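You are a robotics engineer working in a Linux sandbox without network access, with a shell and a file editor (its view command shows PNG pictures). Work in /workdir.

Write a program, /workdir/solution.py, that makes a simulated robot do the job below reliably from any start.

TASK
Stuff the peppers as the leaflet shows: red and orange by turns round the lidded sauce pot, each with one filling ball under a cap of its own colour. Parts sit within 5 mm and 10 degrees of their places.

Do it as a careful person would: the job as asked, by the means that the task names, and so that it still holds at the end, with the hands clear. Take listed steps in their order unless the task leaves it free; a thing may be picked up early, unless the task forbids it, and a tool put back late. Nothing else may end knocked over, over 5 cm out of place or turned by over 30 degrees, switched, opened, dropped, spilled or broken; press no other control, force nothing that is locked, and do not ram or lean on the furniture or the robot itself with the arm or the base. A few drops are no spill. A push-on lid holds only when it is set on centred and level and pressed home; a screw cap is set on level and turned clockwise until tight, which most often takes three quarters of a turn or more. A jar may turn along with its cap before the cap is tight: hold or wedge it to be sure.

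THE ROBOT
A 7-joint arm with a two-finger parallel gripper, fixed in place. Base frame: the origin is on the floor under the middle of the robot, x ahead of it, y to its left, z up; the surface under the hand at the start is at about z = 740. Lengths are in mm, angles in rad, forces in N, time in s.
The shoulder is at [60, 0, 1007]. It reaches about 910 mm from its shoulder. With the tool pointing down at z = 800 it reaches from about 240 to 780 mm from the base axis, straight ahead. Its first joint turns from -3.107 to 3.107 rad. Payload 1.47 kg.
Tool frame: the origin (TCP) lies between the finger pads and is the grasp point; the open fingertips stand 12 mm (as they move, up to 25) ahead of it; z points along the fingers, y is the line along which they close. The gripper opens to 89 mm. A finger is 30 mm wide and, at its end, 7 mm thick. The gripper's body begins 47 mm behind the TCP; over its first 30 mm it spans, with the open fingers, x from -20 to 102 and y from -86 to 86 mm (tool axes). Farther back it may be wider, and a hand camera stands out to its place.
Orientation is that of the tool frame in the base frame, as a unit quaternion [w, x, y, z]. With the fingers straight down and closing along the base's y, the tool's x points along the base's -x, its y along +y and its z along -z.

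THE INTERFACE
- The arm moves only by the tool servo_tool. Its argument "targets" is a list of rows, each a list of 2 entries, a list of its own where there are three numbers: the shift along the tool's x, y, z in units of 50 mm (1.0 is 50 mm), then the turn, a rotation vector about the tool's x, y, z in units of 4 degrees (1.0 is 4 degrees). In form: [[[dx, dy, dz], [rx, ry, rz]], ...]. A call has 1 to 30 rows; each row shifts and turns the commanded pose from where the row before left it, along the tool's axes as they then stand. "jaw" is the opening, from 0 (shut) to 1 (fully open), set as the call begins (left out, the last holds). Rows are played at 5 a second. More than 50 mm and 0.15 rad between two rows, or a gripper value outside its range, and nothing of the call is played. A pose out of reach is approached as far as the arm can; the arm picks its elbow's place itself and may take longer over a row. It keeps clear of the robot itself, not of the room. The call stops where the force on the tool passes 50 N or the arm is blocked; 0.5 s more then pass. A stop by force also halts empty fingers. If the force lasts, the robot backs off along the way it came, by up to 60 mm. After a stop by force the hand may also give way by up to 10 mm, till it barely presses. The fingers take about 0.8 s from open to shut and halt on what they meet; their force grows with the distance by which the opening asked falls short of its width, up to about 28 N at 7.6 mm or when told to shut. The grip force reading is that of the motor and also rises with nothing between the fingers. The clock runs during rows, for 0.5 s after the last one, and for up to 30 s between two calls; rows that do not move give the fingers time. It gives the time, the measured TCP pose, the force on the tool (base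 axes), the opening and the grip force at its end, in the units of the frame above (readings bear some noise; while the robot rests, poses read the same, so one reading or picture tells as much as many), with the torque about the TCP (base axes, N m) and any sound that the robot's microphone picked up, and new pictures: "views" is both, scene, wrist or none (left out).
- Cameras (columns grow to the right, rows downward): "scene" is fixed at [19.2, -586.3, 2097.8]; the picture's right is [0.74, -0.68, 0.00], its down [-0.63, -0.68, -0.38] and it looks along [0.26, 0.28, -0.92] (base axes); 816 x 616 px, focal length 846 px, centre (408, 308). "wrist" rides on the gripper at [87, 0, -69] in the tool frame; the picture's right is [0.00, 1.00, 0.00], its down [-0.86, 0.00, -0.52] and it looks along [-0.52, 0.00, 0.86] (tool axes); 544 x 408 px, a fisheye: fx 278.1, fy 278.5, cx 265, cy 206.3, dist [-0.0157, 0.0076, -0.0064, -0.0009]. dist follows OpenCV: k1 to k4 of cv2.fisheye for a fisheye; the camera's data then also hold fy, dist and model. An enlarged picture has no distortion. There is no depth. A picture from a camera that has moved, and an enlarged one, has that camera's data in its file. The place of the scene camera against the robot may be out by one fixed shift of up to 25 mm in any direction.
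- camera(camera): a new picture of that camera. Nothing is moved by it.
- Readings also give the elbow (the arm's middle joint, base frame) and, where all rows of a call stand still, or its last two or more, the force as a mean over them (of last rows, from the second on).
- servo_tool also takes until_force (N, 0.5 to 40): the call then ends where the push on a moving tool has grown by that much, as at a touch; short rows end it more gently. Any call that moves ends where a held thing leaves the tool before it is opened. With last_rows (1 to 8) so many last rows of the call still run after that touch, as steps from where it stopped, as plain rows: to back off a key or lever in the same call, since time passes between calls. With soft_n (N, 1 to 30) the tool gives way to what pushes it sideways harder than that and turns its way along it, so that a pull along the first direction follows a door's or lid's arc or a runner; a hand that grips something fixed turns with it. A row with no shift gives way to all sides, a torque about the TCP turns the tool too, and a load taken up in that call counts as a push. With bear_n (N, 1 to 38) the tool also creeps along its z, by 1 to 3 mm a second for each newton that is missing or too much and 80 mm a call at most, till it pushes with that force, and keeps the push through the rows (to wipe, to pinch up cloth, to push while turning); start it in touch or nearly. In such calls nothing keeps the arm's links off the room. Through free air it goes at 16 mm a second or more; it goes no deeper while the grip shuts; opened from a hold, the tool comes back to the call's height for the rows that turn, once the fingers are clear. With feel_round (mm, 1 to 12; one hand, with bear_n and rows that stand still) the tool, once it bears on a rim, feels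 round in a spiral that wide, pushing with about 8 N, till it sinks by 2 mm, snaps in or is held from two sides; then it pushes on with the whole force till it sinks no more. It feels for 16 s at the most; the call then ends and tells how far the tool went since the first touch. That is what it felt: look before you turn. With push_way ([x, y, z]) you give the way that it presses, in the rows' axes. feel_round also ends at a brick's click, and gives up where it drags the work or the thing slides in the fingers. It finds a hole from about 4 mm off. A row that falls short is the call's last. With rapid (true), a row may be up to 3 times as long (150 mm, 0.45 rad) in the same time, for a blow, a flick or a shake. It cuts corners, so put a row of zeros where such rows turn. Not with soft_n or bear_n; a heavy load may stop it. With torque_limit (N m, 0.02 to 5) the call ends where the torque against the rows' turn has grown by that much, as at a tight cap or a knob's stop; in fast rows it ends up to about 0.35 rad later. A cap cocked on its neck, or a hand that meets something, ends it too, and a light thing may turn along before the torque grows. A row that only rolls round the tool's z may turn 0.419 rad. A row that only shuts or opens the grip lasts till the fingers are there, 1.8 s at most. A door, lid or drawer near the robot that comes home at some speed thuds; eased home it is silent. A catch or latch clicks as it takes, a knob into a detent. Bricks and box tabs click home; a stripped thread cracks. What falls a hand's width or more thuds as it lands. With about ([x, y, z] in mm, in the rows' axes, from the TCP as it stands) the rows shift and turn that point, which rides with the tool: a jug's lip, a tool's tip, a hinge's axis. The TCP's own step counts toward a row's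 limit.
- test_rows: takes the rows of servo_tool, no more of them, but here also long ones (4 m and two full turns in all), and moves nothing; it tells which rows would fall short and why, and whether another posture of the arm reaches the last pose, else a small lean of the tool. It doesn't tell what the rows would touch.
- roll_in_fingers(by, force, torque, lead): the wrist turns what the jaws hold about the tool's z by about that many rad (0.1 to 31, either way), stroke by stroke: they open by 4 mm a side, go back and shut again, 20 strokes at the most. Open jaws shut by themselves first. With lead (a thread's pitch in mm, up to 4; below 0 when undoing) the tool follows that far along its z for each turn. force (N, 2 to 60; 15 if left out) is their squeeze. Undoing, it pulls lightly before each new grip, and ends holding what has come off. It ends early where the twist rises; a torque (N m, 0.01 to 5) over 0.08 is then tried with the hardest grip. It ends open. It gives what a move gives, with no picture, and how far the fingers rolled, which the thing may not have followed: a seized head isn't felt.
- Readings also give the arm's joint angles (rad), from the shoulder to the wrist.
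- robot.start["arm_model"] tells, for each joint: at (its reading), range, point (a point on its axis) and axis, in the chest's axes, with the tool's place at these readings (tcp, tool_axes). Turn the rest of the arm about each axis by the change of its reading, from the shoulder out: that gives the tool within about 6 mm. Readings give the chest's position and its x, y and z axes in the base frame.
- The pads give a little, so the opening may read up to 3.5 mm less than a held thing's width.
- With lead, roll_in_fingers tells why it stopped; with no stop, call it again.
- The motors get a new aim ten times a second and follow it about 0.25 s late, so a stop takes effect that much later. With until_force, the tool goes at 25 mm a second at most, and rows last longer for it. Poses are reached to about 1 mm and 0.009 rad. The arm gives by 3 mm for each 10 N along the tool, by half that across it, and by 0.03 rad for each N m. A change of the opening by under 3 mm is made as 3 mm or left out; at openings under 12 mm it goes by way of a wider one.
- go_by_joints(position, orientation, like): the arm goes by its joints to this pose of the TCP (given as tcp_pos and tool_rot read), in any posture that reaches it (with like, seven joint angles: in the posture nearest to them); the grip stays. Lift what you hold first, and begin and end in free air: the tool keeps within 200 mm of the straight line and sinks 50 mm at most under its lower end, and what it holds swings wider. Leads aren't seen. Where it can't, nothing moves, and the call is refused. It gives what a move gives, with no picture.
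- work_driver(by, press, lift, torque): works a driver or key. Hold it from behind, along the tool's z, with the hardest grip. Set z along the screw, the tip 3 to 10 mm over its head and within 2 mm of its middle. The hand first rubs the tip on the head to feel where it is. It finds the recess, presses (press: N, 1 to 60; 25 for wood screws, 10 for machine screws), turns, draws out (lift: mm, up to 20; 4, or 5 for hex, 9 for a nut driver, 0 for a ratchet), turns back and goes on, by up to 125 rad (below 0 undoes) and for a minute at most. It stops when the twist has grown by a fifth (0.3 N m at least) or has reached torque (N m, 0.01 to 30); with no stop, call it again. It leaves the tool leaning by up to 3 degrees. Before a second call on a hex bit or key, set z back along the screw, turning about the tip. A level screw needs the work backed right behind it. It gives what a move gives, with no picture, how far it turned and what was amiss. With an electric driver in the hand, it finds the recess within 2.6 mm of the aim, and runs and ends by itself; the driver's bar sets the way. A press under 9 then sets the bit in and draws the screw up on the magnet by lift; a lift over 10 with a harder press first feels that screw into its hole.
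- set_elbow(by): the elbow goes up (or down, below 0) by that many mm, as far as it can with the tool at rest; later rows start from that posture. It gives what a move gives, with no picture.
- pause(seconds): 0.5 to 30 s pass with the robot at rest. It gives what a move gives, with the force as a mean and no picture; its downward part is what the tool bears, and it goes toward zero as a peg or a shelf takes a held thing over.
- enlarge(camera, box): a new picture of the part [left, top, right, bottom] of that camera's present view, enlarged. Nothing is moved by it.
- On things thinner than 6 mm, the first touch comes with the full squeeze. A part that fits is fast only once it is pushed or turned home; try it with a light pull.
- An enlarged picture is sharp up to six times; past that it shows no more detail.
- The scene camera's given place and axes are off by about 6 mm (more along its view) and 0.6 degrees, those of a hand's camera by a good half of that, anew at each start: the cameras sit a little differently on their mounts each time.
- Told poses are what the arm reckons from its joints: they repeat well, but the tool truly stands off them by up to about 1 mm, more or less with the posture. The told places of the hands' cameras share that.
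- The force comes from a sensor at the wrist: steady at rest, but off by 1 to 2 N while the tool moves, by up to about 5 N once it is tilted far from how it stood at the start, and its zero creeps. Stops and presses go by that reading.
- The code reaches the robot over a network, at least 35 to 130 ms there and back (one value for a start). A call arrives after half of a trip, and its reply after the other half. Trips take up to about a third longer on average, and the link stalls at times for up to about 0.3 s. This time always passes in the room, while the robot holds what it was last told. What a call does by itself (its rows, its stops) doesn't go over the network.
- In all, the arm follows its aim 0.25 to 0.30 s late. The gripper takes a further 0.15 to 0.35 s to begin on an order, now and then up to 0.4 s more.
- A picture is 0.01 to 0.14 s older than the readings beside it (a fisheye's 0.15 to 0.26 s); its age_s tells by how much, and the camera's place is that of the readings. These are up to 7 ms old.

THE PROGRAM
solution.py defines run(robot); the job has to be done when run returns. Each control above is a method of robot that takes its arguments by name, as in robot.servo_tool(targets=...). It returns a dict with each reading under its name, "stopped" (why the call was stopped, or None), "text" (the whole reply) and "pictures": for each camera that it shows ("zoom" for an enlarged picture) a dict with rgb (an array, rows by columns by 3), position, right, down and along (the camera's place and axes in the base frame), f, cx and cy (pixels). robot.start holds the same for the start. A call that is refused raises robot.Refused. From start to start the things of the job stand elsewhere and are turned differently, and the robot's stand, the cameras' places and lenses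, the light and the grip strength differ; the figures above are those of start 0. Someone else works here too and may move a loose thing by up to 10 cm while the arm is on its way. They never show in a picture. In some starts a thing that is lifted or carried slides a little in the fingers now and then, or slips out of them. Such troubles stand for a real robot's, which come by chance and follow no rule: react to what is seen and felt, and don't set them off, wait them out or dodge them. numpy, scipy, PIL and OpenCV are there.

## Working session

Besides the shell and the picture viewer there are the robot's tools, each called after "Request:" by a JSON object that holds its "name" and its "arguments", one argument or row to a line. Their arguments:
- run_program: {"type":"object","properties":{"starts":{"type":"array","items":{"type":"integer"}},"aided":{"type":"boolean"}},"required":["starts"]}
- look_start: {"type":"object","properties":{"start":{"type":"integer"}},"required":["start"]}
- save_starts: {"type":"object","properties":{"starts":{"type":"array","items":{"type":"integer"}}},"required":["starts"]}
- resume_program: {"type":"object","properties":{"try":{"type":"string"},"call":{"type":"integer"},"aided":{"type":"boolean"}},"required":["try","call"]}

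Start 0 reads:
clock: 0.0
tcp_pos: [484.6, 224.2, 984.1]
tool_rot: [0.0, -0.001, 1.0, -0.001]
wrist_force: [0.0, 0.0, 0.0]
torque: [0.0, 0.0, 0.0]
opening: 88.8
grasp_force: 0.1
joint angles: [0.363, 0.024, 0.124, 1.962, -0.005, 1.155, -2.653]
elbow: [113.0, 27.2, 1298.9]
chest position: [-0.1, 0.1, 1006.9]
chest axes: [[1.0, 0.0, 0.0], [0.0, 1.0, 0.0], [0.0, 0.0, 1.0]]
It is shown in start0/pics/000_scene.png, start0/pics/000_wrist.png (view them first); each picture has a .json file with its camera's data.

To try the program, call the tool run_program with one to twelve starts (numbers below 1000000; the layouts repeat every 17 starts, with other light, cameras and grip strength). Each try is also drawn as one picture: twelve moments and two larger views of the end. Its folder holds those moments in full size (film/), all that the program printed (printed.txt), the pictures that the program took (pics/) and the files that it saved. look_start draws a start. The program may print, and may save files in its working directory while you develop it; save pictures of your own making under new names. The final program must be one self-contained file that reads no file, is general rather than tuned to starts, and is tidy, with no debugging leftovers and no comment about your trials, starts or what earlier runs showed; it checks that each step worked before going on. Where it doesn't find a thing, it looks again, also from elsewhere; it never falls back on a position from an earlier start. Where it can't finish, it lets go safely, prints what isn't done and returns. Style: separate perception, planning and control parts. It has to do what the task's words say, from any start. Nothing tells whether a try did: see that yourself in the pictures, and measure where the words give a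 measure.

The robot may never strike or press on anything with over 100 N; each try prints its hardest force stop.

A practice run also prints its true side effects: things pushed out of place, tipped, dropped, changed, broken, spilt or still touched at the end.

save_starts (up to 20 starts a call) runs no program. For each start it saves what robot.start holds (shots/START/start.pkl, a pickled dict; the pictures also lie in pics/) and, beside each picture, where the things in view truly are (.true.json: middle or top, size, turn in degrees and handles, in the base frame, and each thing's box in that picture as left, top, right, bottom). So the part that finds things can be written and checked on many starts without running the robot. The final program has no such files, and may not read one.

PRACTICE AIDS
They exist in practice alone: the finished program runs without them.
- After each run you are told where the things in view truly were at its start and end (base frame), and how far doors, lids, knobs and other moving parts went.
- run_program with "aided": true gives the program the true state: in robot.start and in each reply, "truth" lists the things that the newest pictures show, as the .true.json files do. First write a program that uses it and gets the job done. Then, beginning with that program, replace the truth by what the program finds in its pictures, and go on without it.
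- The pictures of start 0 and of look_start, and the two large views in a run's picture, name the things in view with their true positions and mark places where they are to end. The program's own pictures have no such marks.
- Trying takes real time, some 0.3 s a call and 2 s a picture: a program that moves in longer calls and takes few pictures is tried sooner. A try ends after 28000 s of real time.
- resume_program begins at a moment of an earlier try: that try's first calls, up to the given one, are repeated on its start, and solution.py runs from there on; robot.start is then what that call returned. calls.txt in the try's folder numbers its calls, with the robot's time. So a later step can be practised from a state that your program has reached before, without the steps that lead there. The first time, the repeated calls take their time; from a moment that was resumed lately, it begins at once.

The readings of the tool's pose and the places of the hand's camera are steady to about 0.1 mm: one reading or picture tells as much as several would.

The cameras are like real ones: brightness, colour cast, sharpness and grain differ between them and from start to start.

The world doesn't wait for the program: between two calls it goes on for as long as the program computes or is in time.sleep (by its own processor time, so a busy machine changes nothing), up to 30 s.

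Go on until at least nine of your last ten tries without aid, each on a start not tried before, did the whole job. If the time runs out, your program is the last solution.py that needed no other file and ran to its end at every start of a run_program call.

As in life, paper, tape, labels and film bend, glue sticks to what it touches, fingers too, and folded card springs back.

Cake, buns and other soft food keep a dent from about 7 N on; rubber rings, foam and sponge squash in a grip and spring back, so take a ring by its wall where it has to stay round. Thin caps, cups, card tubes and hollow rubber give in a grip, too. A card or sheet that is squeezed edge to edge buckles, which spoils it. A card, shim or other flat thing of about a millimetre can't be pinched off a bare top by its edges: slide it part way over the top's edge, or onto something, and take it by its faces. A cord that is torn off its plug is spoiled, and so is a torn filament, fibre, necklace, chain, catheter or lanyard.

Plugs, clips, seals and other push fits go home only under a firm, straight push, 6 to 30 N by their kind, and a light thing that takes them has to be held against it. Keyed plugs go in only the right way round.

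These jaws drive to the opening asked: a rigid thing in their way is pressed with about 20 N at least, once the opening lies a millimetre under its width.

```bash
cd /workdir; ls -laR . | head -60; cat start0/pics/*.json; nproc; free -g; python3 -c "import cv2, scipy, numpy; print(cv2.__version__, scipy.__version__, numpy.__version__)"
```

```text
.:
total 16
drwxr-xr-x  4 agent agent 4096 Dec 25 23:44 .
drwxr-xr-x 22 root  root  4096 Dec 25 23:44 ..
drwxr-xr-x  2 agent agent 4096 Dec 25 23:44 pics
drwxr-xr-x  3 agent agent 4096 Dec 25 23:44 start0

./pics:
total 8
drwxr-xr-x 2 agent agent 4096 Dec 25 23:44 .
drwxr-xr-x 4 agent agent 4096 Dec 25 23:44 ..

./start0:
total 12
drwxr-xr-x 3 agent agent 4096 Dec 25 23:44 .
drwxr-xr-x 4 agent agent 4096 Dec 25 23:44 ..
drwxr-xr-x 2 agent agent 4096 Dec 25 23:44 pics

./start0/pics:
total 980
drwxr-xr-x 2 agent agent   4096 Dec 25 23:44 .
drwxr-xr-x 3 agent agent   4096 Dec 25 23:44 ..
-rw-r--r-- 1 agent agent    195 Jan  1  1970 000_scene.json
-rw-r--r-- 1 agent agent 663051 Jan  1  1970 000_scene.png
-rw-r--r-- 1 agent agent    269 Jan  1  1970 000_wrist.json
-rw-r--r-- 1 agent agent 321107 Jan  1  1970 000_wrist.png
{"position": [19.2, -586.3, 2097.8], "right": [0.7354, -0.6776, 0.0], "down": [-0.6258, -0.6791, -0.3836], "along": [0.2599, 0.2821, -0.9235], "f": 846.2, "cx": 408.0, "cy": 308.0, "age_s": 0.02}{"position": [398.9, 224.9, 1054.7], "right": [-0.0, 1.0, -0.0019], "down": [0.8562, 0.001, 0.5167], "along": [0.5167, -0.0017, -0.8562], "f": 278.1, "cx": 265.0, "cy": 206.3, "fy": 278.5, "dist": [-0.0157, 0.0076, -0.0064, -0.0009], "model": "fisheye", "age_s": 0.249}2
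               total        used        free      shared  buff/cache   available
Mem:               3           0           3           0           0           3
Swap:              0           0           0
4.12.0 1.16.1 2.3.5
```

View /workdir/start0/pics/000_scene.png

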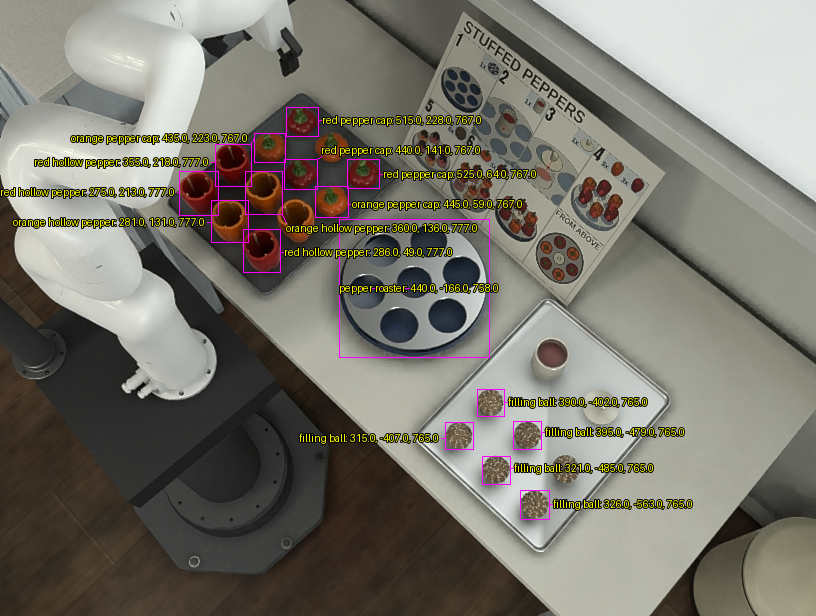

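View /workdir/start0/pics/000_wrist.png

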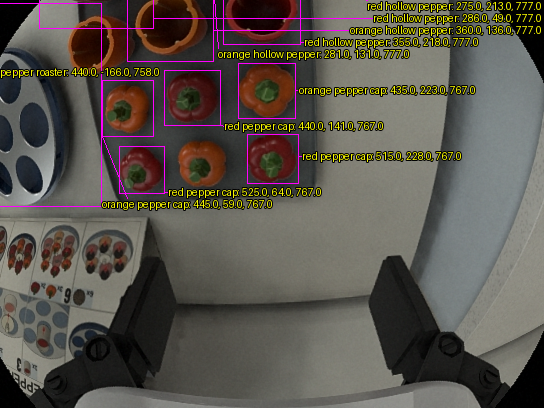

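Request:
{"name": "save_starts", "arguments": {
  "starts": [0,1,2,3,4,5,6,7,8,9,10,11,12,13,14,15,16]
}}

```text
shots/0: start.pkl, pics/000_scene.true.json, pics/000_wrist.true.json
shots/1: start.pkl, pics/000_scene.true.json, pics/000_wrist.true.json
shots/2: start.pkl, pics/000_scene.true.json, pics/000_wrist.true.json
shots/3: start.pkl, pics/000_scene.true.json, pics/000_wrist.true.json
shots/4: start.pkl, pics/000_scene.true.json, pics/000_wrist.true.json
shots/5: start.pkl, pics/000_scene.true.json, pics/000_wrist.true.json
shots/6: start.pkl, pics/000_scene.true.json, pics/000_wrist.true.json
shots/7: start.pkl, pics/000_scene.true.json, pics/000_wrist.true.json
shots/8: start.pkl, pics/000_scene.true.json, pics/000_wrist.true.json
shots/9: start.pkl, pics/000_scene.true.json, pics/000_wrist.true.json
shots/10: start.pkl, pics/000_scene.true.json, pics/000_wrist.true.json
shots/11: start.pkl, pics/000_scene.true.json, pics/000_wrist.true.json
shots/12: start.pkl, pics/000_scene.true.json, pics/000_wrist.true.json
shots/13: start.pkl, pics/000_scene.true.json, pics/000_wrist.true.json
shots/14: start.pkl, pics/000_scene.true.json, pics/000_wrist.true.json
shots/15: start.pkl, pics/000_scene.true.json, pics/000_wrist.true.json
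shots/16: start.pkl, pics/000_scene.true.json, pics/000_wrist.true.json
```

```bash
cd /workdir; cat > solution.py <<'E'
def run(robot):
    s = robot.start
    for k, v in s.items():
        if k != 'pictures':
            print(k, v)
    for box in ([400,0,680,310],[420,10,560,150],[400,90,540,230],[520,90,670,230],[480,170,630,310],[160,80,400,300],[330,210,500,365],[410,290,680,560],[510,320,640,440]):
        r = robot.enlarge(camera='scene', box=box)
        print(r['text'])
E
```

```text
(no output)
```

Request:
{"name": "run_program", "arguments": {
  "starts": [0],
  "aided": true
}}

```text
start 0: the program ran to its end; ended at 1 s after 9 calls; force stops 0; side effects: none; picture: runs/002_start0/film.png
truly, at the start (base frame, mm): pepper roaster middle [440.0, -166.0, 758.0], turned -90.0 degrees; red hollow pepper middle [275.0, 213.0, 777.0], turned -86.0 degrees; red pepper cap middle [440.0, 141.0, 767.0], turned -86.0 degrees; filling ball middle [315.0, -407.0, 765.0], turned -86.0 degrees; orange hollow pepper middle [281.0, 131.0, 777.0], turned -49.0 degrees; orange pepper cap middle [435.0, 223.0, 767.0], turned -33.0 degrees; filling ball middle [321.0, -485.0, 765.0], turned -25.0 degrees; red hollow pepper middle [286.0, 49.0, 777.0], turned -12.0 degrees; red pepper cap middle [515.0, 228.0, 767.0], turned 20.0 degrees; filling ball middle [326.0, -563.0, 765.0], turned 36.0 degrees; orange hollow pepper middle [360.0, 136.0, 777.0], turned 25.0 degrees; orange pepper cap middle [445.0, 59.0, 767.0], turned 73.0 degrees; filling ball middle [390.0, -402.0, 765.0], turned 97.0 degrees; red hollow pepper middle [355.0, 218.0, 777.0], turned 62.0 degrees; red pepper cap middle [525.0, 64.0, 767.0], turned 126.0 degrees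; filling ball middle [395.0, -479.0, 765.0], turned 158.0 degrees
truly, at the end (base frame, mm): pepper roaster middle [440.0, -166.0, 758.0], turned -90.0 degrees; red hollow pepper middle [275.0, 213.0, 777.0], turned -86.0 degrees; red pepper cap middle [440.0, 141.0, 767.0], turned -86.0 degrees; filling ball middle [315.0, -407.0, 765.0], turned -86.0 degrees; orange hollow pepper middle [281.0, 131.0, 777.0], turned -49.0 degrees; orange pepper cap middle [435.0, 223.0, 767.0], turned -33.0 degrees; filling ball middle [321.0, -485.0, 765.0], turned -25.0 degrees; red hollow pepper middle [286.0, 49.0, 777.0], turned -12.0 degrees; red pepper cap middle [515.0, 228.0, 767.0], turned 20.0 degrees; filling ball middle [326.0, -563.0, 765.0], turned 36.0 degrees; orange hollow pepper middle [360.0, 136.0, 777.0], turned 25.0 degrees; orange pepper cap middle [445.0, 59.0, 767.0], turned 73.0 degrees; filling ball middle [390.0, -402.0, 765.0], turned 97.0 degrees; red hollow pepper middle [355.0, 218.0, 777.0], turned 62.0 degrees; red pepper cap middle [525.0, 64.0, 767.0], turned 126.0 degrees; filling ball middle [395.0, -479.0, 765.0], turned 158.0 degrees
op_z': [744.0, 786.0]}, {'name': 'red hollow pepper', 'centre': [286.0, 49.0, 777.0], 'size': [60.0, 60.0, 66.0], 'yaw': -12.0, 'tilt': 0, 'foot_top_z': [744.0, 810.0]}, {'name': 'red pepper cap', 'centre': [515.0, 228.0, 767.0], 'size': [59.0, 59.0, 46.0], 'yaw': 20.0, 'tilt': 0, 'foot_top_z': [744.0, 790.0]}, {'name': 'filling ball', 'centre': [326.0, -563.0, 765.0], 'size': [42.0, 42.0, 42.0], 'yaw': 36.0, 'tilt': 0, 'foot_top_z': [744.0, 786.0]}, {'name': 'orange hollow pepper', 'centre': [360.0, 136.0, 777.0], 'size': [60.0, 60.0, 66.0], 'yaw': 25.0, 'tilt': 0, 'foot_top_z': [744.0, 810.0]}, {'name':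 'orange pepper cap', 'centre': [445.0, 59.0, 767.0], 'size': [59.0, 59.0, 46.0], 'yaw': 73.0, 'tilt': 0, 'foot_top_z': [744.0, 790.0]}, {'name': 'filling ball', 'centre': [390.0, -402.0, 765.0], 'size': [42.0, 42.0, 42.0], 'yaw': 97.0, 'tilt': 0, 'foot_top_z': [744.0, 786.0]}, {'name': 'red hollow pepper', 'centre': [355.0, 218.0, 777.0], 'size': [60.0, 60.0, 66.0], 'yaw': 62.0, 'tilt': 0, 'foot_top_z': [744.0, 810.0]}, {'name': 'red pepper cap', 'centre': [525.0, 64.0, 767.0], 'size': [59.0, 59.0, 46.0], 'yaw': 126.0, 'tilt': 0, 'foot_top_z': [744.0, 790.0]}, {'name': 'filling ball', 'centre': [395.0, -479.0, 765.0], 'size': [42.0, 42.0, 42.0], 'yaw': 158.0, 'tilt': 0, 'foot_top_z': [744.0, 786.0]}]
arm_model {'at': [0.3639, 0.02531, 0.12374, 1.9621, -0.00454, 1.15541, -2.65307], 'range': [[-3.05433, 3.05433], [-2.02458, 2.05949], [-3.05433, 3.05433], [-0.05236, 3.15905], [-3.05433, 3.05433], [-1.65806, 3.10669], [-3.05433, 3.05433]], 'point': [[60.0, 0.0, 0.0], [60.0, 0.0, 0.0], [66.9, 2.6, 292.9], [113.3, 27.2, 291.6], [417.6, 188.8, 223.9], [417.6, 188.8, 223.9], [484.6, 224.4, 126.9]], 'axis': [[0.0, 0.0, 1.0], [-0.3559, 0.9345, 0.0], [0.0236, 0.009, 0.9997], [-0.4685, 0.8835, 0.0031], [0.8074, 0.4296, -0.4045], [-0.4701, 0.8826, -0.001], [-0.0005, -0.0013, -1.0]], 'slides': [False, False, False, False, False, False, False], 'tcp': [484.6, 224.2, -22.9], 'tool_axes': [[-1.0, -0.0009, 0.0005], [-0.0009, 1.0, -0.0013], [-0.0005, -0.0013, -1.0]]}
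1.99 times; it has an f, cx and cy of its own
4.40 times; it has an f, cx and cy of its own
4.40 times; it has an f, cx and cy of its own
4.40 times; it has an f, cx and cy of its own
4.40 times; it has an f, cx and cy of its own
2.80 times; it has an f, cx and cy of its own
3.97 times; it has an f, cx and cy of its own
2.28 times; it has an f, cx and cy of its own
5.13 times; it has an f, cx and cy of its own
```

```bash
cd /workdir; ls -R runs | head -60; cat runs/002_start0/printed.txt | cut -c1-1500; cat shots/0/pics/000_scene.true.json; ls shots/0/pics
```

```text
runs:
002_start0

runs/002_start0:
calls.txt
film
film.png
pics
printed.txt
solution.py

runs/002_start0/film:
00_0s.png
01_0s.png
02_0s.png
03_0s.png
04_0s.png
05_0s.png
06_1s.png
07_1s.png
08_1s.png
09_1s.png
10_1s.png
11_1s.png

runs/002_start0/pics:
000_scene.json
000_scene.png
000_wrist.json
000_wrist.png
001_zoom.json
001_zoom.png
002_zoom.json
002_zoom.png
003_zoom.json
003_zoom.png
004_zoom.json
004_zoom.png
005_zoom.json
005_zoom.png
006_zoom.json
006_zoom.png
007_zoom.json
007_zoom.png
008_zoom.json
008_zoom.png
009_zoom.json
009_zoom.png
stopped None
text clock: 0.0
tcp_pos: [484.6, 224.2, 984.1]
tool_rot: [0.0, -0.001, 1.0, -0.001]
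wrist_force: [0.0, 0.0, 0.0]
torque: [0.0, 0.0, 0.0]
opening: 88.8
grasp_force: 0.1
joint angles: [0.363, 0.024, 0.124, 1.962, -0.005, 1.155, -2.653]
elbow: [113.0, 27.2, 1298.9]
chest position: [-0.1, 0.1, 1006.9]
chest axes: [[1.0, 0.0, 0.0], [0.0, 1.0, 0.0], [0.0, 0.0, 1.0]]
clock 0.0
tcp_pos [484.6, 224.2, 984.1]
tool_rot [0.0, -0.001, 1.0, -0.001]
wrist_force [0.0, 0.0, 0.0]
torque [0.0, 0.0, 0.0]
opening 88.8
grasp_force 0.1
joint angles [0.363, 0.024, 0.124, 1.962, -0.005, 1.155, -2.653]
elbow [113.0, 27.2, 1298.9]
chest position [-0.1, 0.1, 1006.9]
chest axes [[1.0, 0.0, 0.0], [0.0, 1.0, 0.0], [0.0, 0.0, 1.0]]
truth [{'name': 'pepper roaster', 'centre': [440.0, -166.0, 758.0], 'size': [256.0, 256.0, 37.0], 'yaw': -90.0, 'tilt': 0, 'foot_top_z': [740.0, 777.0]}, {'name': 'red hollow pepper', 'centre': [275.0, 213.0, 777.0], 'size': [60.0, 60.0, 66.0], 'yaw': -86.0, 'tilt': 0, 'foot_top_z': [744.0, 810.0]}, {'name': 'red pepper cap', 'centre': [440.0, 141.0, 767.0], 'size': [59.0, 59.0, 46.0], 'yaw': -86.0, 'tilt': 0, 'foot_top_z': [744.0, 790.0]}, {'name': 'filling ball', 'centre': [315.0, -407.0, 765.0], 'size': [42.0, 42.0, 42.0], 'yaw': -86.0, 'tilt': 0, 'foot_top_z': [744.0, 786.0]}, {'name': 'orange hollow pepper', 'centre': [281.0, 131.0, 777.0], 'size': [60.0, 60.0, 66.0], 'yaw': -49.0, 'tilt': 0, 'foot_top_z': [744.0, 810.0]}, {'name': 'orange pepper cap', 'centre': [435.0, 223.0, 767.0], 'size': [59.0, 59.0, 46.0], 'yaw': -33.0, 'tilt': 0, 'foot_top_z': [744.0, 790.0]}, {'name': 'filling ball', 'centre': [321.0, -485.0, 765.0], 'size': [42.0, 42.0, 42.0], 'yaw': -25.0, 'tilt': 0, 'foot_top_z': [744.0, 786.0]}, {'name': 'red hollow pepper', 'centre': [286.0, 49.0, 777.0], 'size': [60.0, 60.0, 66.0], 'yaw': -12.0, 'tilt': 0, 'foot_top_z': [744.0, 810.0]}, {'name':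 'red pepper cap', 'centre': [515.0, 228.0, 767.0], 'size': [59.0, 59.0, 46.0], 'yaw': 20.0, 'tilt': 0, 'foot_top_z': [744.0, 790.0]}, {'name': 'filling ball', 'centre': [326.0, -563.0, 765.0], 'size': [42.0, 42.0, 42.0], 'yaw': 36.0, 'tilt': 0, 'foot_top_z': [744.0, 786.0]}, {'name': 'orange hollow pepper', 'centre'
arm_model {'at': [0.3639, 0.02531, 0.12374, 1.9621, -0.00454, 1.15541, -2.65307], 'range': [[-3.05433, 3.05433], [-2.02458, 2.05949], [-3.05433, 3.05433], [-0.05236, 3.15905], [-3.05433, 3.05433], [-1.65806, 3.10669], [-3.05433, 3.05433]], 'point': [[60.0, 0.0, 0.0], [60.0, 0.0, 0.0], [66.9, 2.6, 292.9], [113.3, 27.2, 291.6], [417.6, 188.8, 223.9], [417.6, 188.8, 223.9], [484.6, 224.4, 126.9]], 'axis': [[0.0, 0.0, 1.0], [-0.3559, 0.9345, 0.0], [0.0236, 0.009, 0.9997], [-0.4685, 0.8835, 0.0031], [0.8074, 0.4296, -0.4045], [-0.4701, 0.8826, -0.001], [-0.0005, -0.0013, -1.0]], 'slides': [False, False, False, False, False, False, False], 'tcp': [484.6, 224.2, -22.9], 'tool_axes': [[-1.0, -0.0009, 0.0005], [-0.0009, 1.0, -0.0013], [-0.0005, -0.0013, -1.0]]}
1.99 times; it has an f, cx and cy of its own
4.40 times; it has an f, cx and cy of its own
4.40 times; it has an f, cx and cy of its own
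4.40 times; it has an f, cx and cy of its own
4.40 times; it has an f, cx and cy of its own
2.80 times; it has an f, cx and cy of its own
3.97 times; it has an f, cx and cy of its own
2.28 times; it has an f, cx and cy of its own
5.13 times; it has an f, cx and cy of its own
{"time_s": 0.0, "things": [{"name": "pepper roaster", "centre": [440.0, -166.0, 758.0], "size": [256.0, 256.0, 37.0], "yaw": -90.0, "tilt": 0, "foot_top_z": [740.0, 777.0], "box": [339, 219, 489, 357]}, {"name": "red hollow pepper", "centre": [275.0, 213.0, 777.0], "size": [60.0, 60.0, 66.0], "yaw": -86.0, "tilt": 0, "foot_top_z": [744.0, 810.0], "box": [179, 171, 218, 215]}, {"name": "red pepper cap", "centre": [440.0, 141.0, 767.0], "size": [59.0, 59.0, 46.0], "yaw": -86.0, "tilt": 0, "foot_top_z": [744.0, 790.0], "box": [284, 159, 317, 189]}, {"name": "filling ball", "centre": [315.0, -407.0, 765.0], "size": [42.0, 42.0, 42.0], "yaw": -86.0, "tilt": 0, "foot_top_z": [744.0, 786.0], "box": [445, 422, 473, 449]}, {"name": "orange hollow pepper", "centre": [281.0, 131.0, 777.0], "size": [60.0, 60.0, 66.0], "yaw": -49.0, "tilt": 0, "foot_top_z": [744.0, 810.0], "box": [211, 200, 248, 242]}, {"name": "orange pepper cap", "centre": [435.0, 223.0, 767.0], "size": [59.0, 59.0, 46.0], "yaw": -33.0, "tilt": 0, "foot_top_z": [744.0, 790.0], "box": [254, 133, 285, 162]}, {"name": "filling ball", "centre": [321.0, -485.0, 765.0], "size": [42.0, 42.0, 42.0], "yaw": -25.0, "tilt": 0, "foot_top_z": [744.0, 786.0], "box": [482, 456, 510, 484]}, {"name": "red hollow pepper", "centre": [286.0, 49.0, 777.0], "size": [60.0, 60.0, 66.0], "yaw": -12.0, "tilt": 0, "foot_top_z": [744.0, 810.0], "box": [243, 229, 280, 272]}, {"name": "red pepper cap", "centre": [515.0, 228.0, 767.0], "size": [59.0, 59.0, 46.0], "yaw": 20.0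, "tilt": 0, "foot_top_z": [744.0, 790.0], "box": [286, 107, 318, 136]}, {"name": "filling ball", "centre": [326.0, -563.0, 765.0], "size": [42.0, 42.0, 42.0], "yaw": 36.0, "tilt": 0, "foot_top_z": [744.0, 786.0], "box": [520, 490, 549, 519]}, {"name": "orange hollow pepper", "centre": [360.0, 136.0, 777.0], "size": [60.0, 60.0, 66.0], "yaw": 25.0, "tilt": 0, "foot_top_z": [744.0, 810.0], "box": [245, 171, 282, 214]}, {"name": "orange pepper cap", "centre": [445.0, 59.0, 767.0], "size": [59.0, 59.0, 46.0], "yaw": 73.0, "tilt": 0, "foot_top_z": [744.0, 790.0], "box": [315, 186, 348, 217]}, {"name": "filling ball", "centre": [390.0, -402.0, 765.0], "size": [42.0, 42.0, 42.0], "yaw": 97.0, "tilt": 0, "foot_top_z": [744.0, 786.0], "box": [477, 389, 504, 416]}, {"name": "red hollow pepper", "centre": [355.0, 218.0, 777.0], "size": [60.0, 60.0, 66.0], "yaw": 62.0, "tilt": 0, "foot_top_z": [744.0, 810.0], "box": [215, 144, 251, 186]}, {"name": "red pepper cap", "centre": [525.0, 64.0, 767.0], "size": [59.0, 59.0, 46.0], "yaw": 126.0, "tilt": 0, "foot_top_z": [744.0, 790.0], "box": [347, 159, 379, 188]}, {"name": "filling ball", "centre": [395.0, -479.0, 765.0], "size": [42.0, 42.0, 42.0], "yaw": 158.0, "tilt": 0, "foot_top_z": [744.0, 786.0], "box": [513, 421, 541, 449]}]}000_scene.json
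000_scene.png
000_scene.true.json
000_wrist.json
000_wrist.png
000_wrist.true.json
```

View /workdir/runs/002_start0/pics/001_zoom.png

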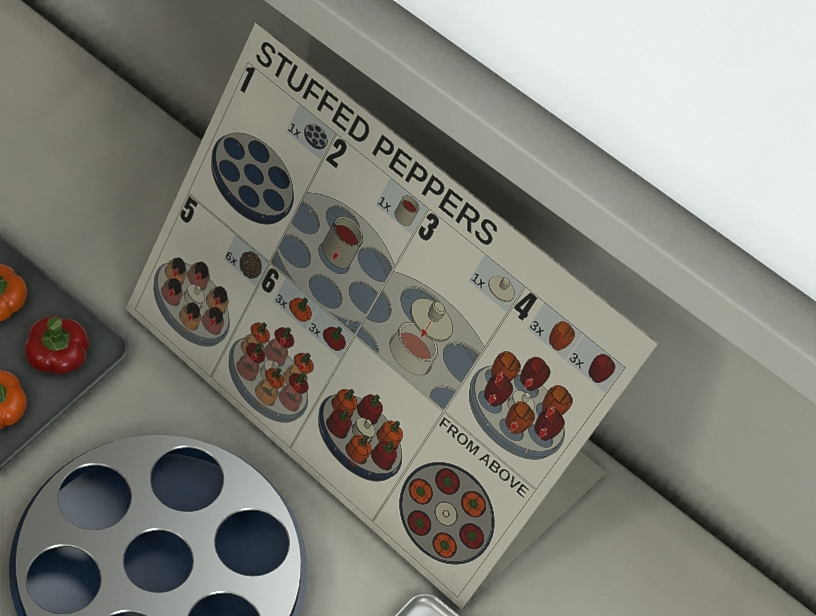

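View /workdir/runs/002_start0/pics/003_zoom.png

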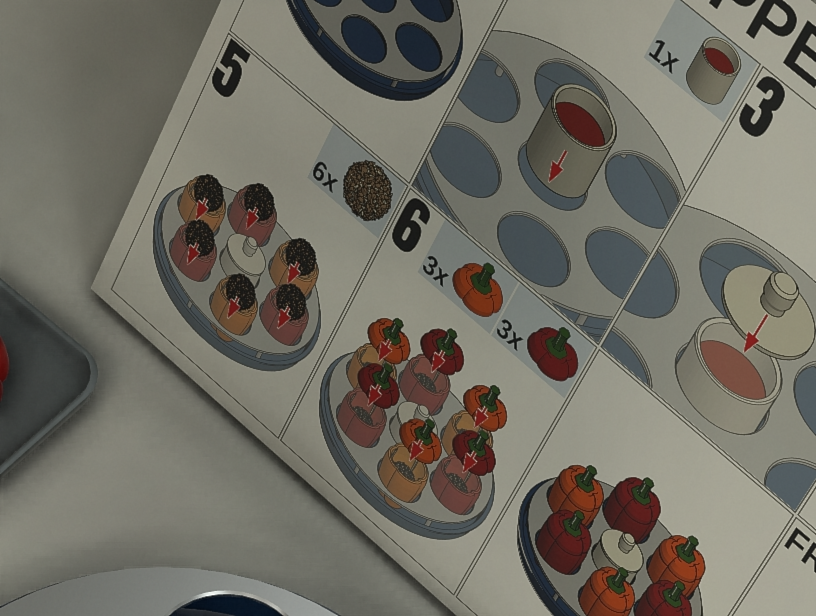

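View /workdir/runs/002_start0/pics/005_zoom.png

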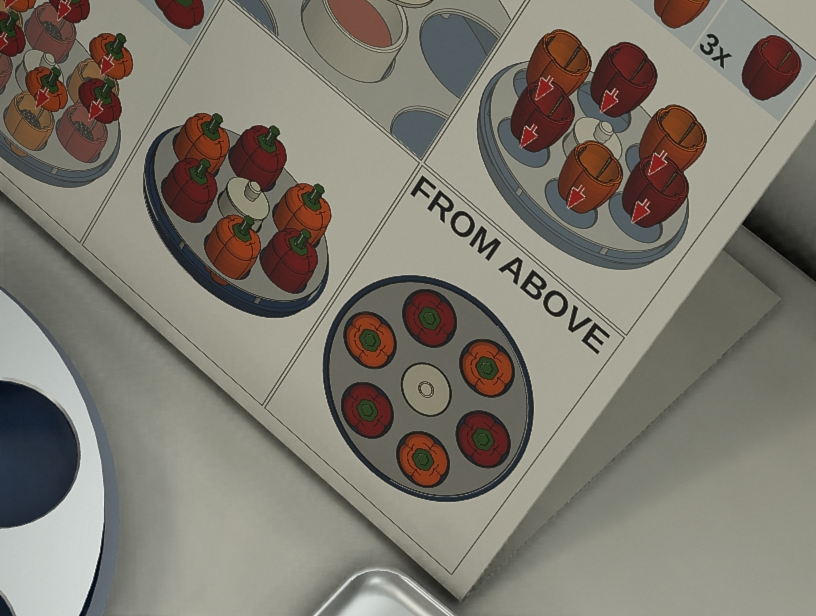

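View /workdir/runs/002_start0/pics/006_zoom.png

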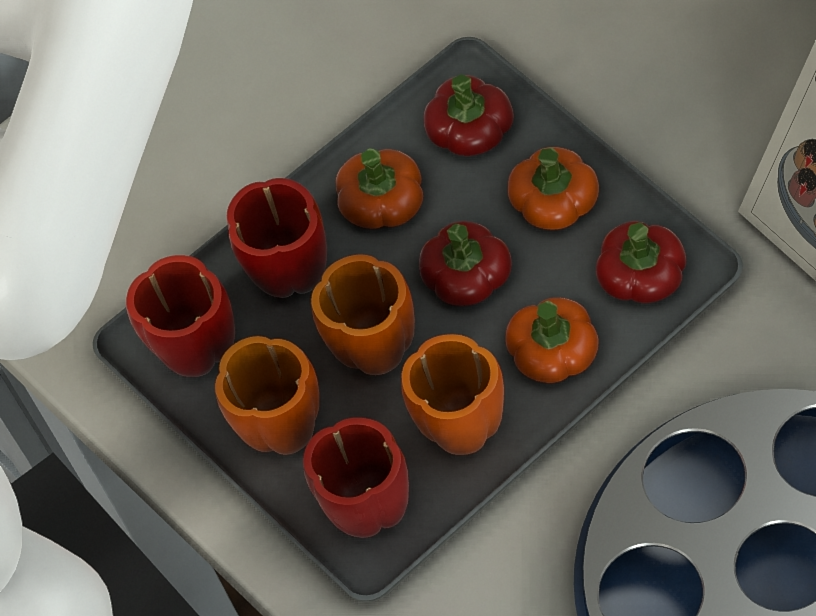

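View /workdir/runs/002_start0/pics/007_zoom.png

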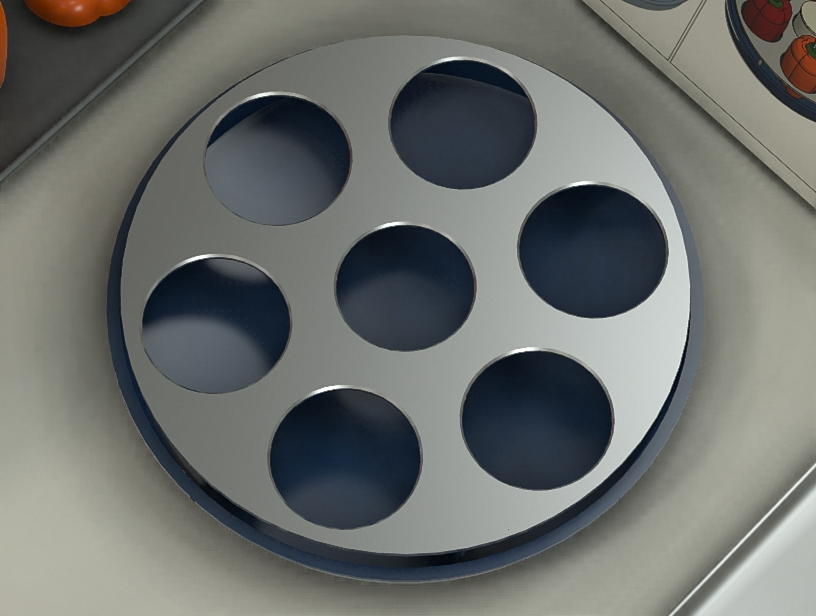

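View /workdir/runs/002_start0/pics/009_zoom.png

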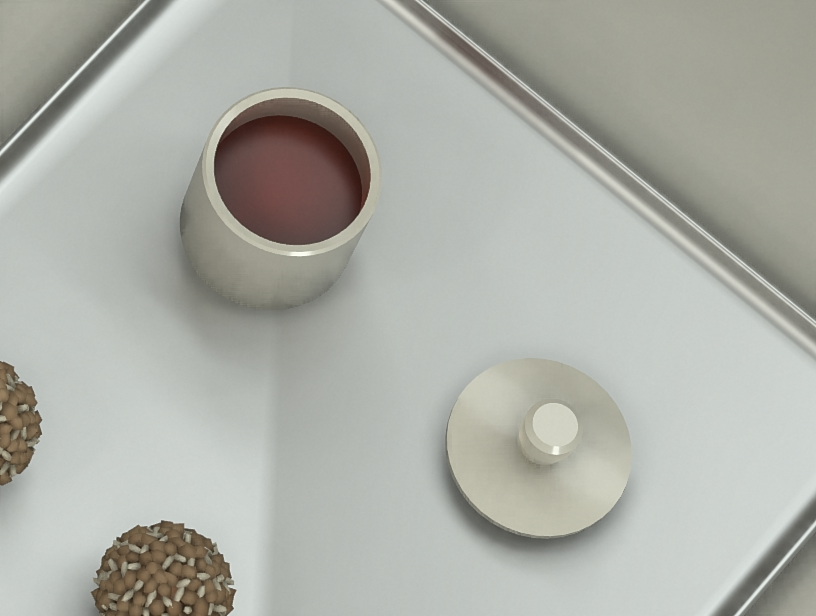

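```bash
cd /workdir; cat > /tmp/m.py <<'E'
import pickle, numpy as np, cv2, json
ims=[];ws=[]
for i in range(17):
    s=pickle.load(open(f'shots/{i}/start.pkl','rb'))
    p=s['pictures']
    ims.append(p['scene']['rgb']); ws.append(p['wrist']['rgb'])
    t=json.load(open(f'shots/{i}/pics/000_scene.true.json'))['things']
    print(i,s['tcp_pos'],s['tool_rot'],s['chest position'],np.round(p['scene']['position']),p['scene']['f'],p['scene']['rgb'].shape,p['wrist']['f'],p['wrist']['rgb'].shape,p['wrist'].get('model'))
    print('   ',[(x['name'],x['centre'],x['size'],x['yaw']) for x in t if 'roaster' in x['name']], sorted(set((x['name'],tuple(x['size'])) for x in t)))
def mont(L,n,sc):
    L=[cv2.resize(x,None,fx=sc,fy=sc,interpolation=cv2.INTER_AREA) for x in L]
    while len(L)%n: L.append(np.zeros_like(L[0]))
    return np.vstack([np.hstack(L[i:i+n]) for i in range(0,len(L),n)])[:,:,::-1]
cv2.imwrite('pics/m1.png',mont(ims[1:7],3,0.8))
cv2.imwrite('pics/m2.png',mont(ims[7:13],3,0.8))
cv2.imwrite('pics/m3.png',mont(ims[13:],2,0.8))
cv2.imwrite('pics/mw.png',mont(ws[1:],4,0.8))
E
python3 /tmp/m.py
```

```text
0 [484.6, 224.2, 984.1] [0.0, -0.001, 1.0, -0.001] [-0.1, 0.1, 1006.9] [  19. -586. 2098.] 846.2 (616, 816, 3) 278.1 (408, 544, 3) fisheye
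    [('pepper roaster', [440.0, -166.0, 758.0], [256.0, 256.0, 37.0], -90.0)] [('filling ball', (42.0, 42.0, 42.0)), ('orange hollow pepper', (60.0, 60.0, 66.0)), ('orange pepper cap', (59.0, 59.0, 46.0)), ('pepper roaster', (256.0, 256.0, 37.0)), ('red hollow pepper', (60.0, 60.0, 66.0)), ('red pepper cap', (59.0, 59.0, 46.0))]
1 [409.9, 215.3, 1021.8] [0.0, 0.0, 1.0, 0.0] [0.0, -0.1, 1007.0] [  63. -144. 2113.] 846.2 (616, 816, 3) 278.1 (408, 544, 3) fisheye
    [('pepper roaster', [421.0, 328.0, 758.0], [256.0, 256.0, 37.0], -41.0)] [('filling ball', (42.0, 42.0, 42.0)), ('orange hollow pepper', (60.0, 60.0, 66.0)), ('orange pepper cap', (59.0, 59.0, 46.0)), ('pepper roaster', (256.0, 256.0, 37.0)), ('red hollow pepper', (60.0, 60.0, 66.0)), ('red pepper cap', (59.0, 59.0, 46.0))]
2 [400.9, 43.9, 1074.0] [0.0, 0.001, 1.0, 0.001] [-0.2, -0.0, 1007.0] [ 397. -277. 2121.] 846.2 (616, 816, 3) 278.1 (408, 544, 3) fisheye
    [('pepper roaster', [411.0, 318.0, 758.0], [256.0, 256.0, 37.0], -39.0)] [('filling ball', (42.0, 42.0, 42.0)), ('orange hollow pepper', (60.0, 60.0, 66.0)), ('orange pepper cap', (59.0, 59.0, 46.0)), ('pepper roaster', (256.0, 256.0, 37.0)), ('red hollow pepper', (60.0, 60.0, 66.0)), ('red pepper cap', (59.0, 59.0, 46.0))]
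3 [236.1, 286.7, 1035.5] [0.0, 0.0, 1.0, 0.0] [-0.1, 0.0, 1006.9] [  61.   89. 1789.] 739.5 (616, 816, 3) 278.1 (408, 544, 3) fisheye
    [('pepper roaster', [450.0, 352.0, 758.0], [256.0, 256.0, 37.0], -45.0)] [('filling ball', (42.0, 42.0, 42.0)), ('orange hollow pepper', (60.0, 60.0, 66.0)), ('orange pepper cap', (59.0, 59.0, 46.0)), ('pepper roaster', (256.0, 256.0, 37.0)), ('red hollow pepper', (60.0, 60.0, 66.0)), ('red pepper cap', (59.0, 59.0, 46.0))]
4 [156.4, 374.1, 1055.5] [0.0, 0.001, 1.0, 0.001] [0.1, 0.2, 1007.0] [ 429. -122. 1801.] 694.8 (616, 816, 3) 278.1 (408, 544, 3) fisheye
    [('pepper roaster', [412.0, 306.0, 758.0], [256.0, 256.0, 37.0], -42.0)] [('filling ball', (42.0, 42.0, 42.0)), ('orange hollow pepper', (60.0, 60.0, 66.0)), ('orange pepper cap', (59.0, 59.0, 46.0)), ('pepper roaster', (256.0, 256.0, 37.0)), ('red hollow pepper', (60.0, 60.0, 66.0)), ('red pepper cap', (59.0, 59.0, 46.0))]
5 [402.5, 228.9, 1041.0] [0.0, 0.002, 1.0, -0.001] [0.1, 0.0, 1007.1] [  -5.    5. 2162.] 846.2 (616, 816, 3) 278.1 (408, 544, 3) fisheye
    [('pepper roaster', [490.0, -19.0, 758.0], [256.0, 256.0, 37.0], -86.0)] [('filling ball', (42.0, 42.0, 42.0)), ('orange hollow pepper', (60.0, 60.0, 66.0)), ('orange pepper cap', (59.0, 59.0, 46.0)), ('pepper roaster', (256.0, 256.0, 37.0)), ('red hollow pepper', (60.0, 60.0, 66.0)), ('red pepper cap', (59.0, 59.0, 46.0))]
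6 [455.9, 137.8, 986.5] [0.0, 0.0, 1.0, 0.0] [0.1, -0.1, 1007.0] [ -47. -276. 2118.] 846.2 (616, 816, 3) 278.1 (408, 544, 3) fisheye
    [('pepper roaster', [447.0, -19.0, 758.0], [256.0, 256.0, 37.0], -86.0)] [('filling ball', (42.0, 42.0, 42.0)), ('orange hollow pepper', (60.0, 60.0, 66.0)), ('orange pepper cap', (59.0, 59.0, 46.0)), ('pepper roaster', (256.0, 256.0, 37.0)), ('red hollow pepper', (60.0, 60.0, 66.0)), ('red pepper cap', (59.0, 59.0, 46.0))]
7 [459.6, 52.6, 1018.7] [0.0, 0.0, 1.0, 0.001] [0.0, -0.0, 1007.0] [ 266.  -76. 2171.] 846.2 (616, 816, 3) 278.1 (408, 544, 3) fisheye
    [('pepper roaster', [488.0, 320.0, 758.0], [256.0, 256.0, 37.0], -42.0)] [('filling ball', (42.0, 42.0, 42.0)), ('orange hollow pepper', (60.0, 60.0, 66.0)), ('orange pepper cap', (59.0, 59.0, 46.0)), ('pepper roaster', (256.0, 256.0, 37.0)), ('red hollow pepper', (60.0, 60.0, 66.0)), ('red pepper cap', (59.0, 59.0, 46.0))]
8 [366.5, 178.4, 1006.8] [0.0, -0.001, 1.0, -0.001] [0.1, -0.0, 1007.0] [ 158.  179. 1829.] 656.0 (616, 816, 3) 278.1 (408, 544, 3) fisheye
    [('pepper roaster', [429.0, 35.0, 758.0], [256.0, 256.0, 37.0], -86.0)] [('filling ball', (42.0, 42.0, 42.0)), ('orange hollow pepper', (60.0, 60.0, 66.0)), ('orange pepper cap', (59.0, 59.0, 46.0)), ('pepper roaster', (256.0, 256.0, 37.0)), ('red hollow pepper', (60.0, 60.0, 66.0)), ('red pepper cap', (59.0, 59.0, 46.0))]
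9 [429.7, 71.0, 996.0] [0.0, -0.002, 1.0, -0.001] [-0.1, -0.0, 1006.9] [ 156.  -84. 1850.] 759.5 (616, 816, 3) 278.1 (408, 544, 3) fisheye
    [('pepper roaster', [433.0, 35.0, 758.0], [256.0, 256.0, 37.0], -87.0)] [('filling ball', (42.0, 42.0, 42.0)), ('orange hollow pepper', (60.0, 60.0, 66.0)), ('orange pepper cap', (59.0, 59.0, 46.0)), ('pepper roaster', (256.0, 256.0, 37.0)), ('red hollow pepper', (60.0, 60.0, 66.0)), ('red pepper cap', (59.0, 59.0, 46.0))]
10 [280.9, 305.8, 1025.5] [0.0, 0.001, 1.0, 0.0] [-0.2, 0.2, 1007.1] [  92.   30. 2171.] 846.2 (616, 816, 3) 278.1 (408, 544, 3) fisheye
    [('pepper roaster', [397.0, 364.0, 758.0], [256.0, 256.0, 37.0], -43.0)] [('filling ball', (42.0, 42.0, 42.0)), ('orange hollow pepper', (60.0, 60.0, 66.0)), ('orange pepper cap', (59.0, 59.0, 46.0)), ('pepper roaster', (256.0, 256.0, 37.0)), ('red hollow pepper', (60.0, 60.0, 66.0)), ('red pepper cap', (59.0, 59.0, 46.0))]
11 [263.0, 262.9, 1038.0] [0.0, 0.0, 1.0, 0.001] [-0.0, -0.1, 1006.9] [ 192.  -17. 1890.] 773.4 (616, 816, 3) 278.1 (408, 544, 3) fisheye
    [('pepper roaster', [489.0, -15.0, 758.0], [256.0, 256.0, 37.0], -86.0)] [('filling ball', (42.0, 42.0, 42.0)), ('orange hollow pepper', (60.0, 60.0, 66.0)), ('orange pepper cap', (59.0, 59.0, 46.0)), ('pepper roaster', (256.0, 256.0, 37.0)), ('red hollow pepper', (60.0, 60.0, 66.0)), ('red pepper cap', (59.0, 59.0, 46.0))]
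12 [492.9, -205.6, 983.4] [0.0, 0.0, 1.0, 0.0] [0.1, 0.1, 1006.9] [  43.  -51. 2185.] 846.2 (616, 816, 3) 278.1 (408, 544, 3) fisheye
    [('pepper roaster', [464.0, -66.0, 758.0], [256.0, 256.0, 37.0], -89.0)] [('filling ball', (42.0, 42.0, 42.0)), ('orange hollow pepper', (60.0, 60.0, 66.0)), ('orange pepper cap', (59.0, 59.0, 46.0)), ('pepper roaster', (256.0, 256.0, 37.0)), ('red hollow pepper', (60.0, 60.0, 66.0)), ('red pepper cap', (59.0, 59.0, 46.0))]
13 [393.9, 46.2, 1063.2] [0.0, 0.001, 1.0, -0.001] [0.2, -0.1, 1007.1] [  -6.   69. 2145.] 846.2 (616, 816, 3) 278.1 (408, 544, 3) fisheye
    [('pepper roaster', [440.0, -73.0, 758.0], [256.0, 256.0, 37.0], -88.0)] [('filling ball', (42.0, 42.0, 42.0)), ('orange hollow pepper', (60.0, 60.0, 66.0)), ('orange pepper cap', (59.0, 59.0, 46.0)), ('pepper roaster', (256.0, 256.0, 37.0)), ('red hollow pepper', (60.0, 60.0, 66.0)), ('red pepper cap', (59.0, 59.0, 46.0))]
14 [467.0, 61.5, 992.2] [0.0, 0.001, 1.0, 0.0] [-0.2, 0.2, 1007.1] [ 470. -190. 2122.] 846.2 (616, 816, 3) 278.1 (408, 544, 3) fisheye
    [('pepper roaster', [522.0, 353.0, 758.0], [256.0, 256.0, 37.0], -42.0)] [('filling ball', (42.0, 42.0, 42.0)), ('orange hollow pepper', (60.0, 60.0, 66.0)), ('orange pepper cap', (59.0, 59.0, 46.0)), ('pepper roaster', (256.0, 256.0, 37.0)), ('red hollow pepper', (60.0, 60.0, 66.0)), ('red pepper cap', (59.0, 59.0, 46.0))]
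15 [364.4, -274.4, 1012.0] [0.0, 0.0, 1.0, 0.0] [0.0, 0.0, 1007.1] [ 160. -310. 1818.] 712.5 (616, 816, 3) 278.1 (408, 544, 3) fisheye
    [('pepper roaster', [409.0, -67.0, 758.0], [256.0, 256.0, 37.0], -90.0)] [('filling ball', (42.0, 42.0, 42.0)), ('orange hollow pepper', (60.0, 60.0, 66.0)), ('orange pepper cap', (59.0, 59.0, 46.0)), ('pepper roaster', (256.0, 256.0, 37.0)), ('red hollow pepper', (60.0, 60.0, 66.0)), ('red pepper cap', (59.0, 59.0, 46.0))]
16 [394.6, -36.8, 1057.1] [0.0, 0.0, 1.0, 0.0] [0.0, -0.1, 1007.0] [-129.  492. 1614.] 688.8 (616, 816, 3) 278.1 (408, 544, 3) fisheye
    [('pepper roaster', [488.0, 247.0, 758.0], [256.0, 256.0, 37.0], -44.0)] [('filling ball', (42.0, 42.0, 42.0)), ('orange hollow pepper', (60.0, 60.0, 66.0)), ('orange pepper cap', (59.0, 59.0, 46.0)), ('pepper roaster', (256.0, 256.0, 37.0)), ('red hollow pepper', (60.0, 60.0, 66.0)), ('red pepper cap', (59.0, 59.0, 46.0))]
```

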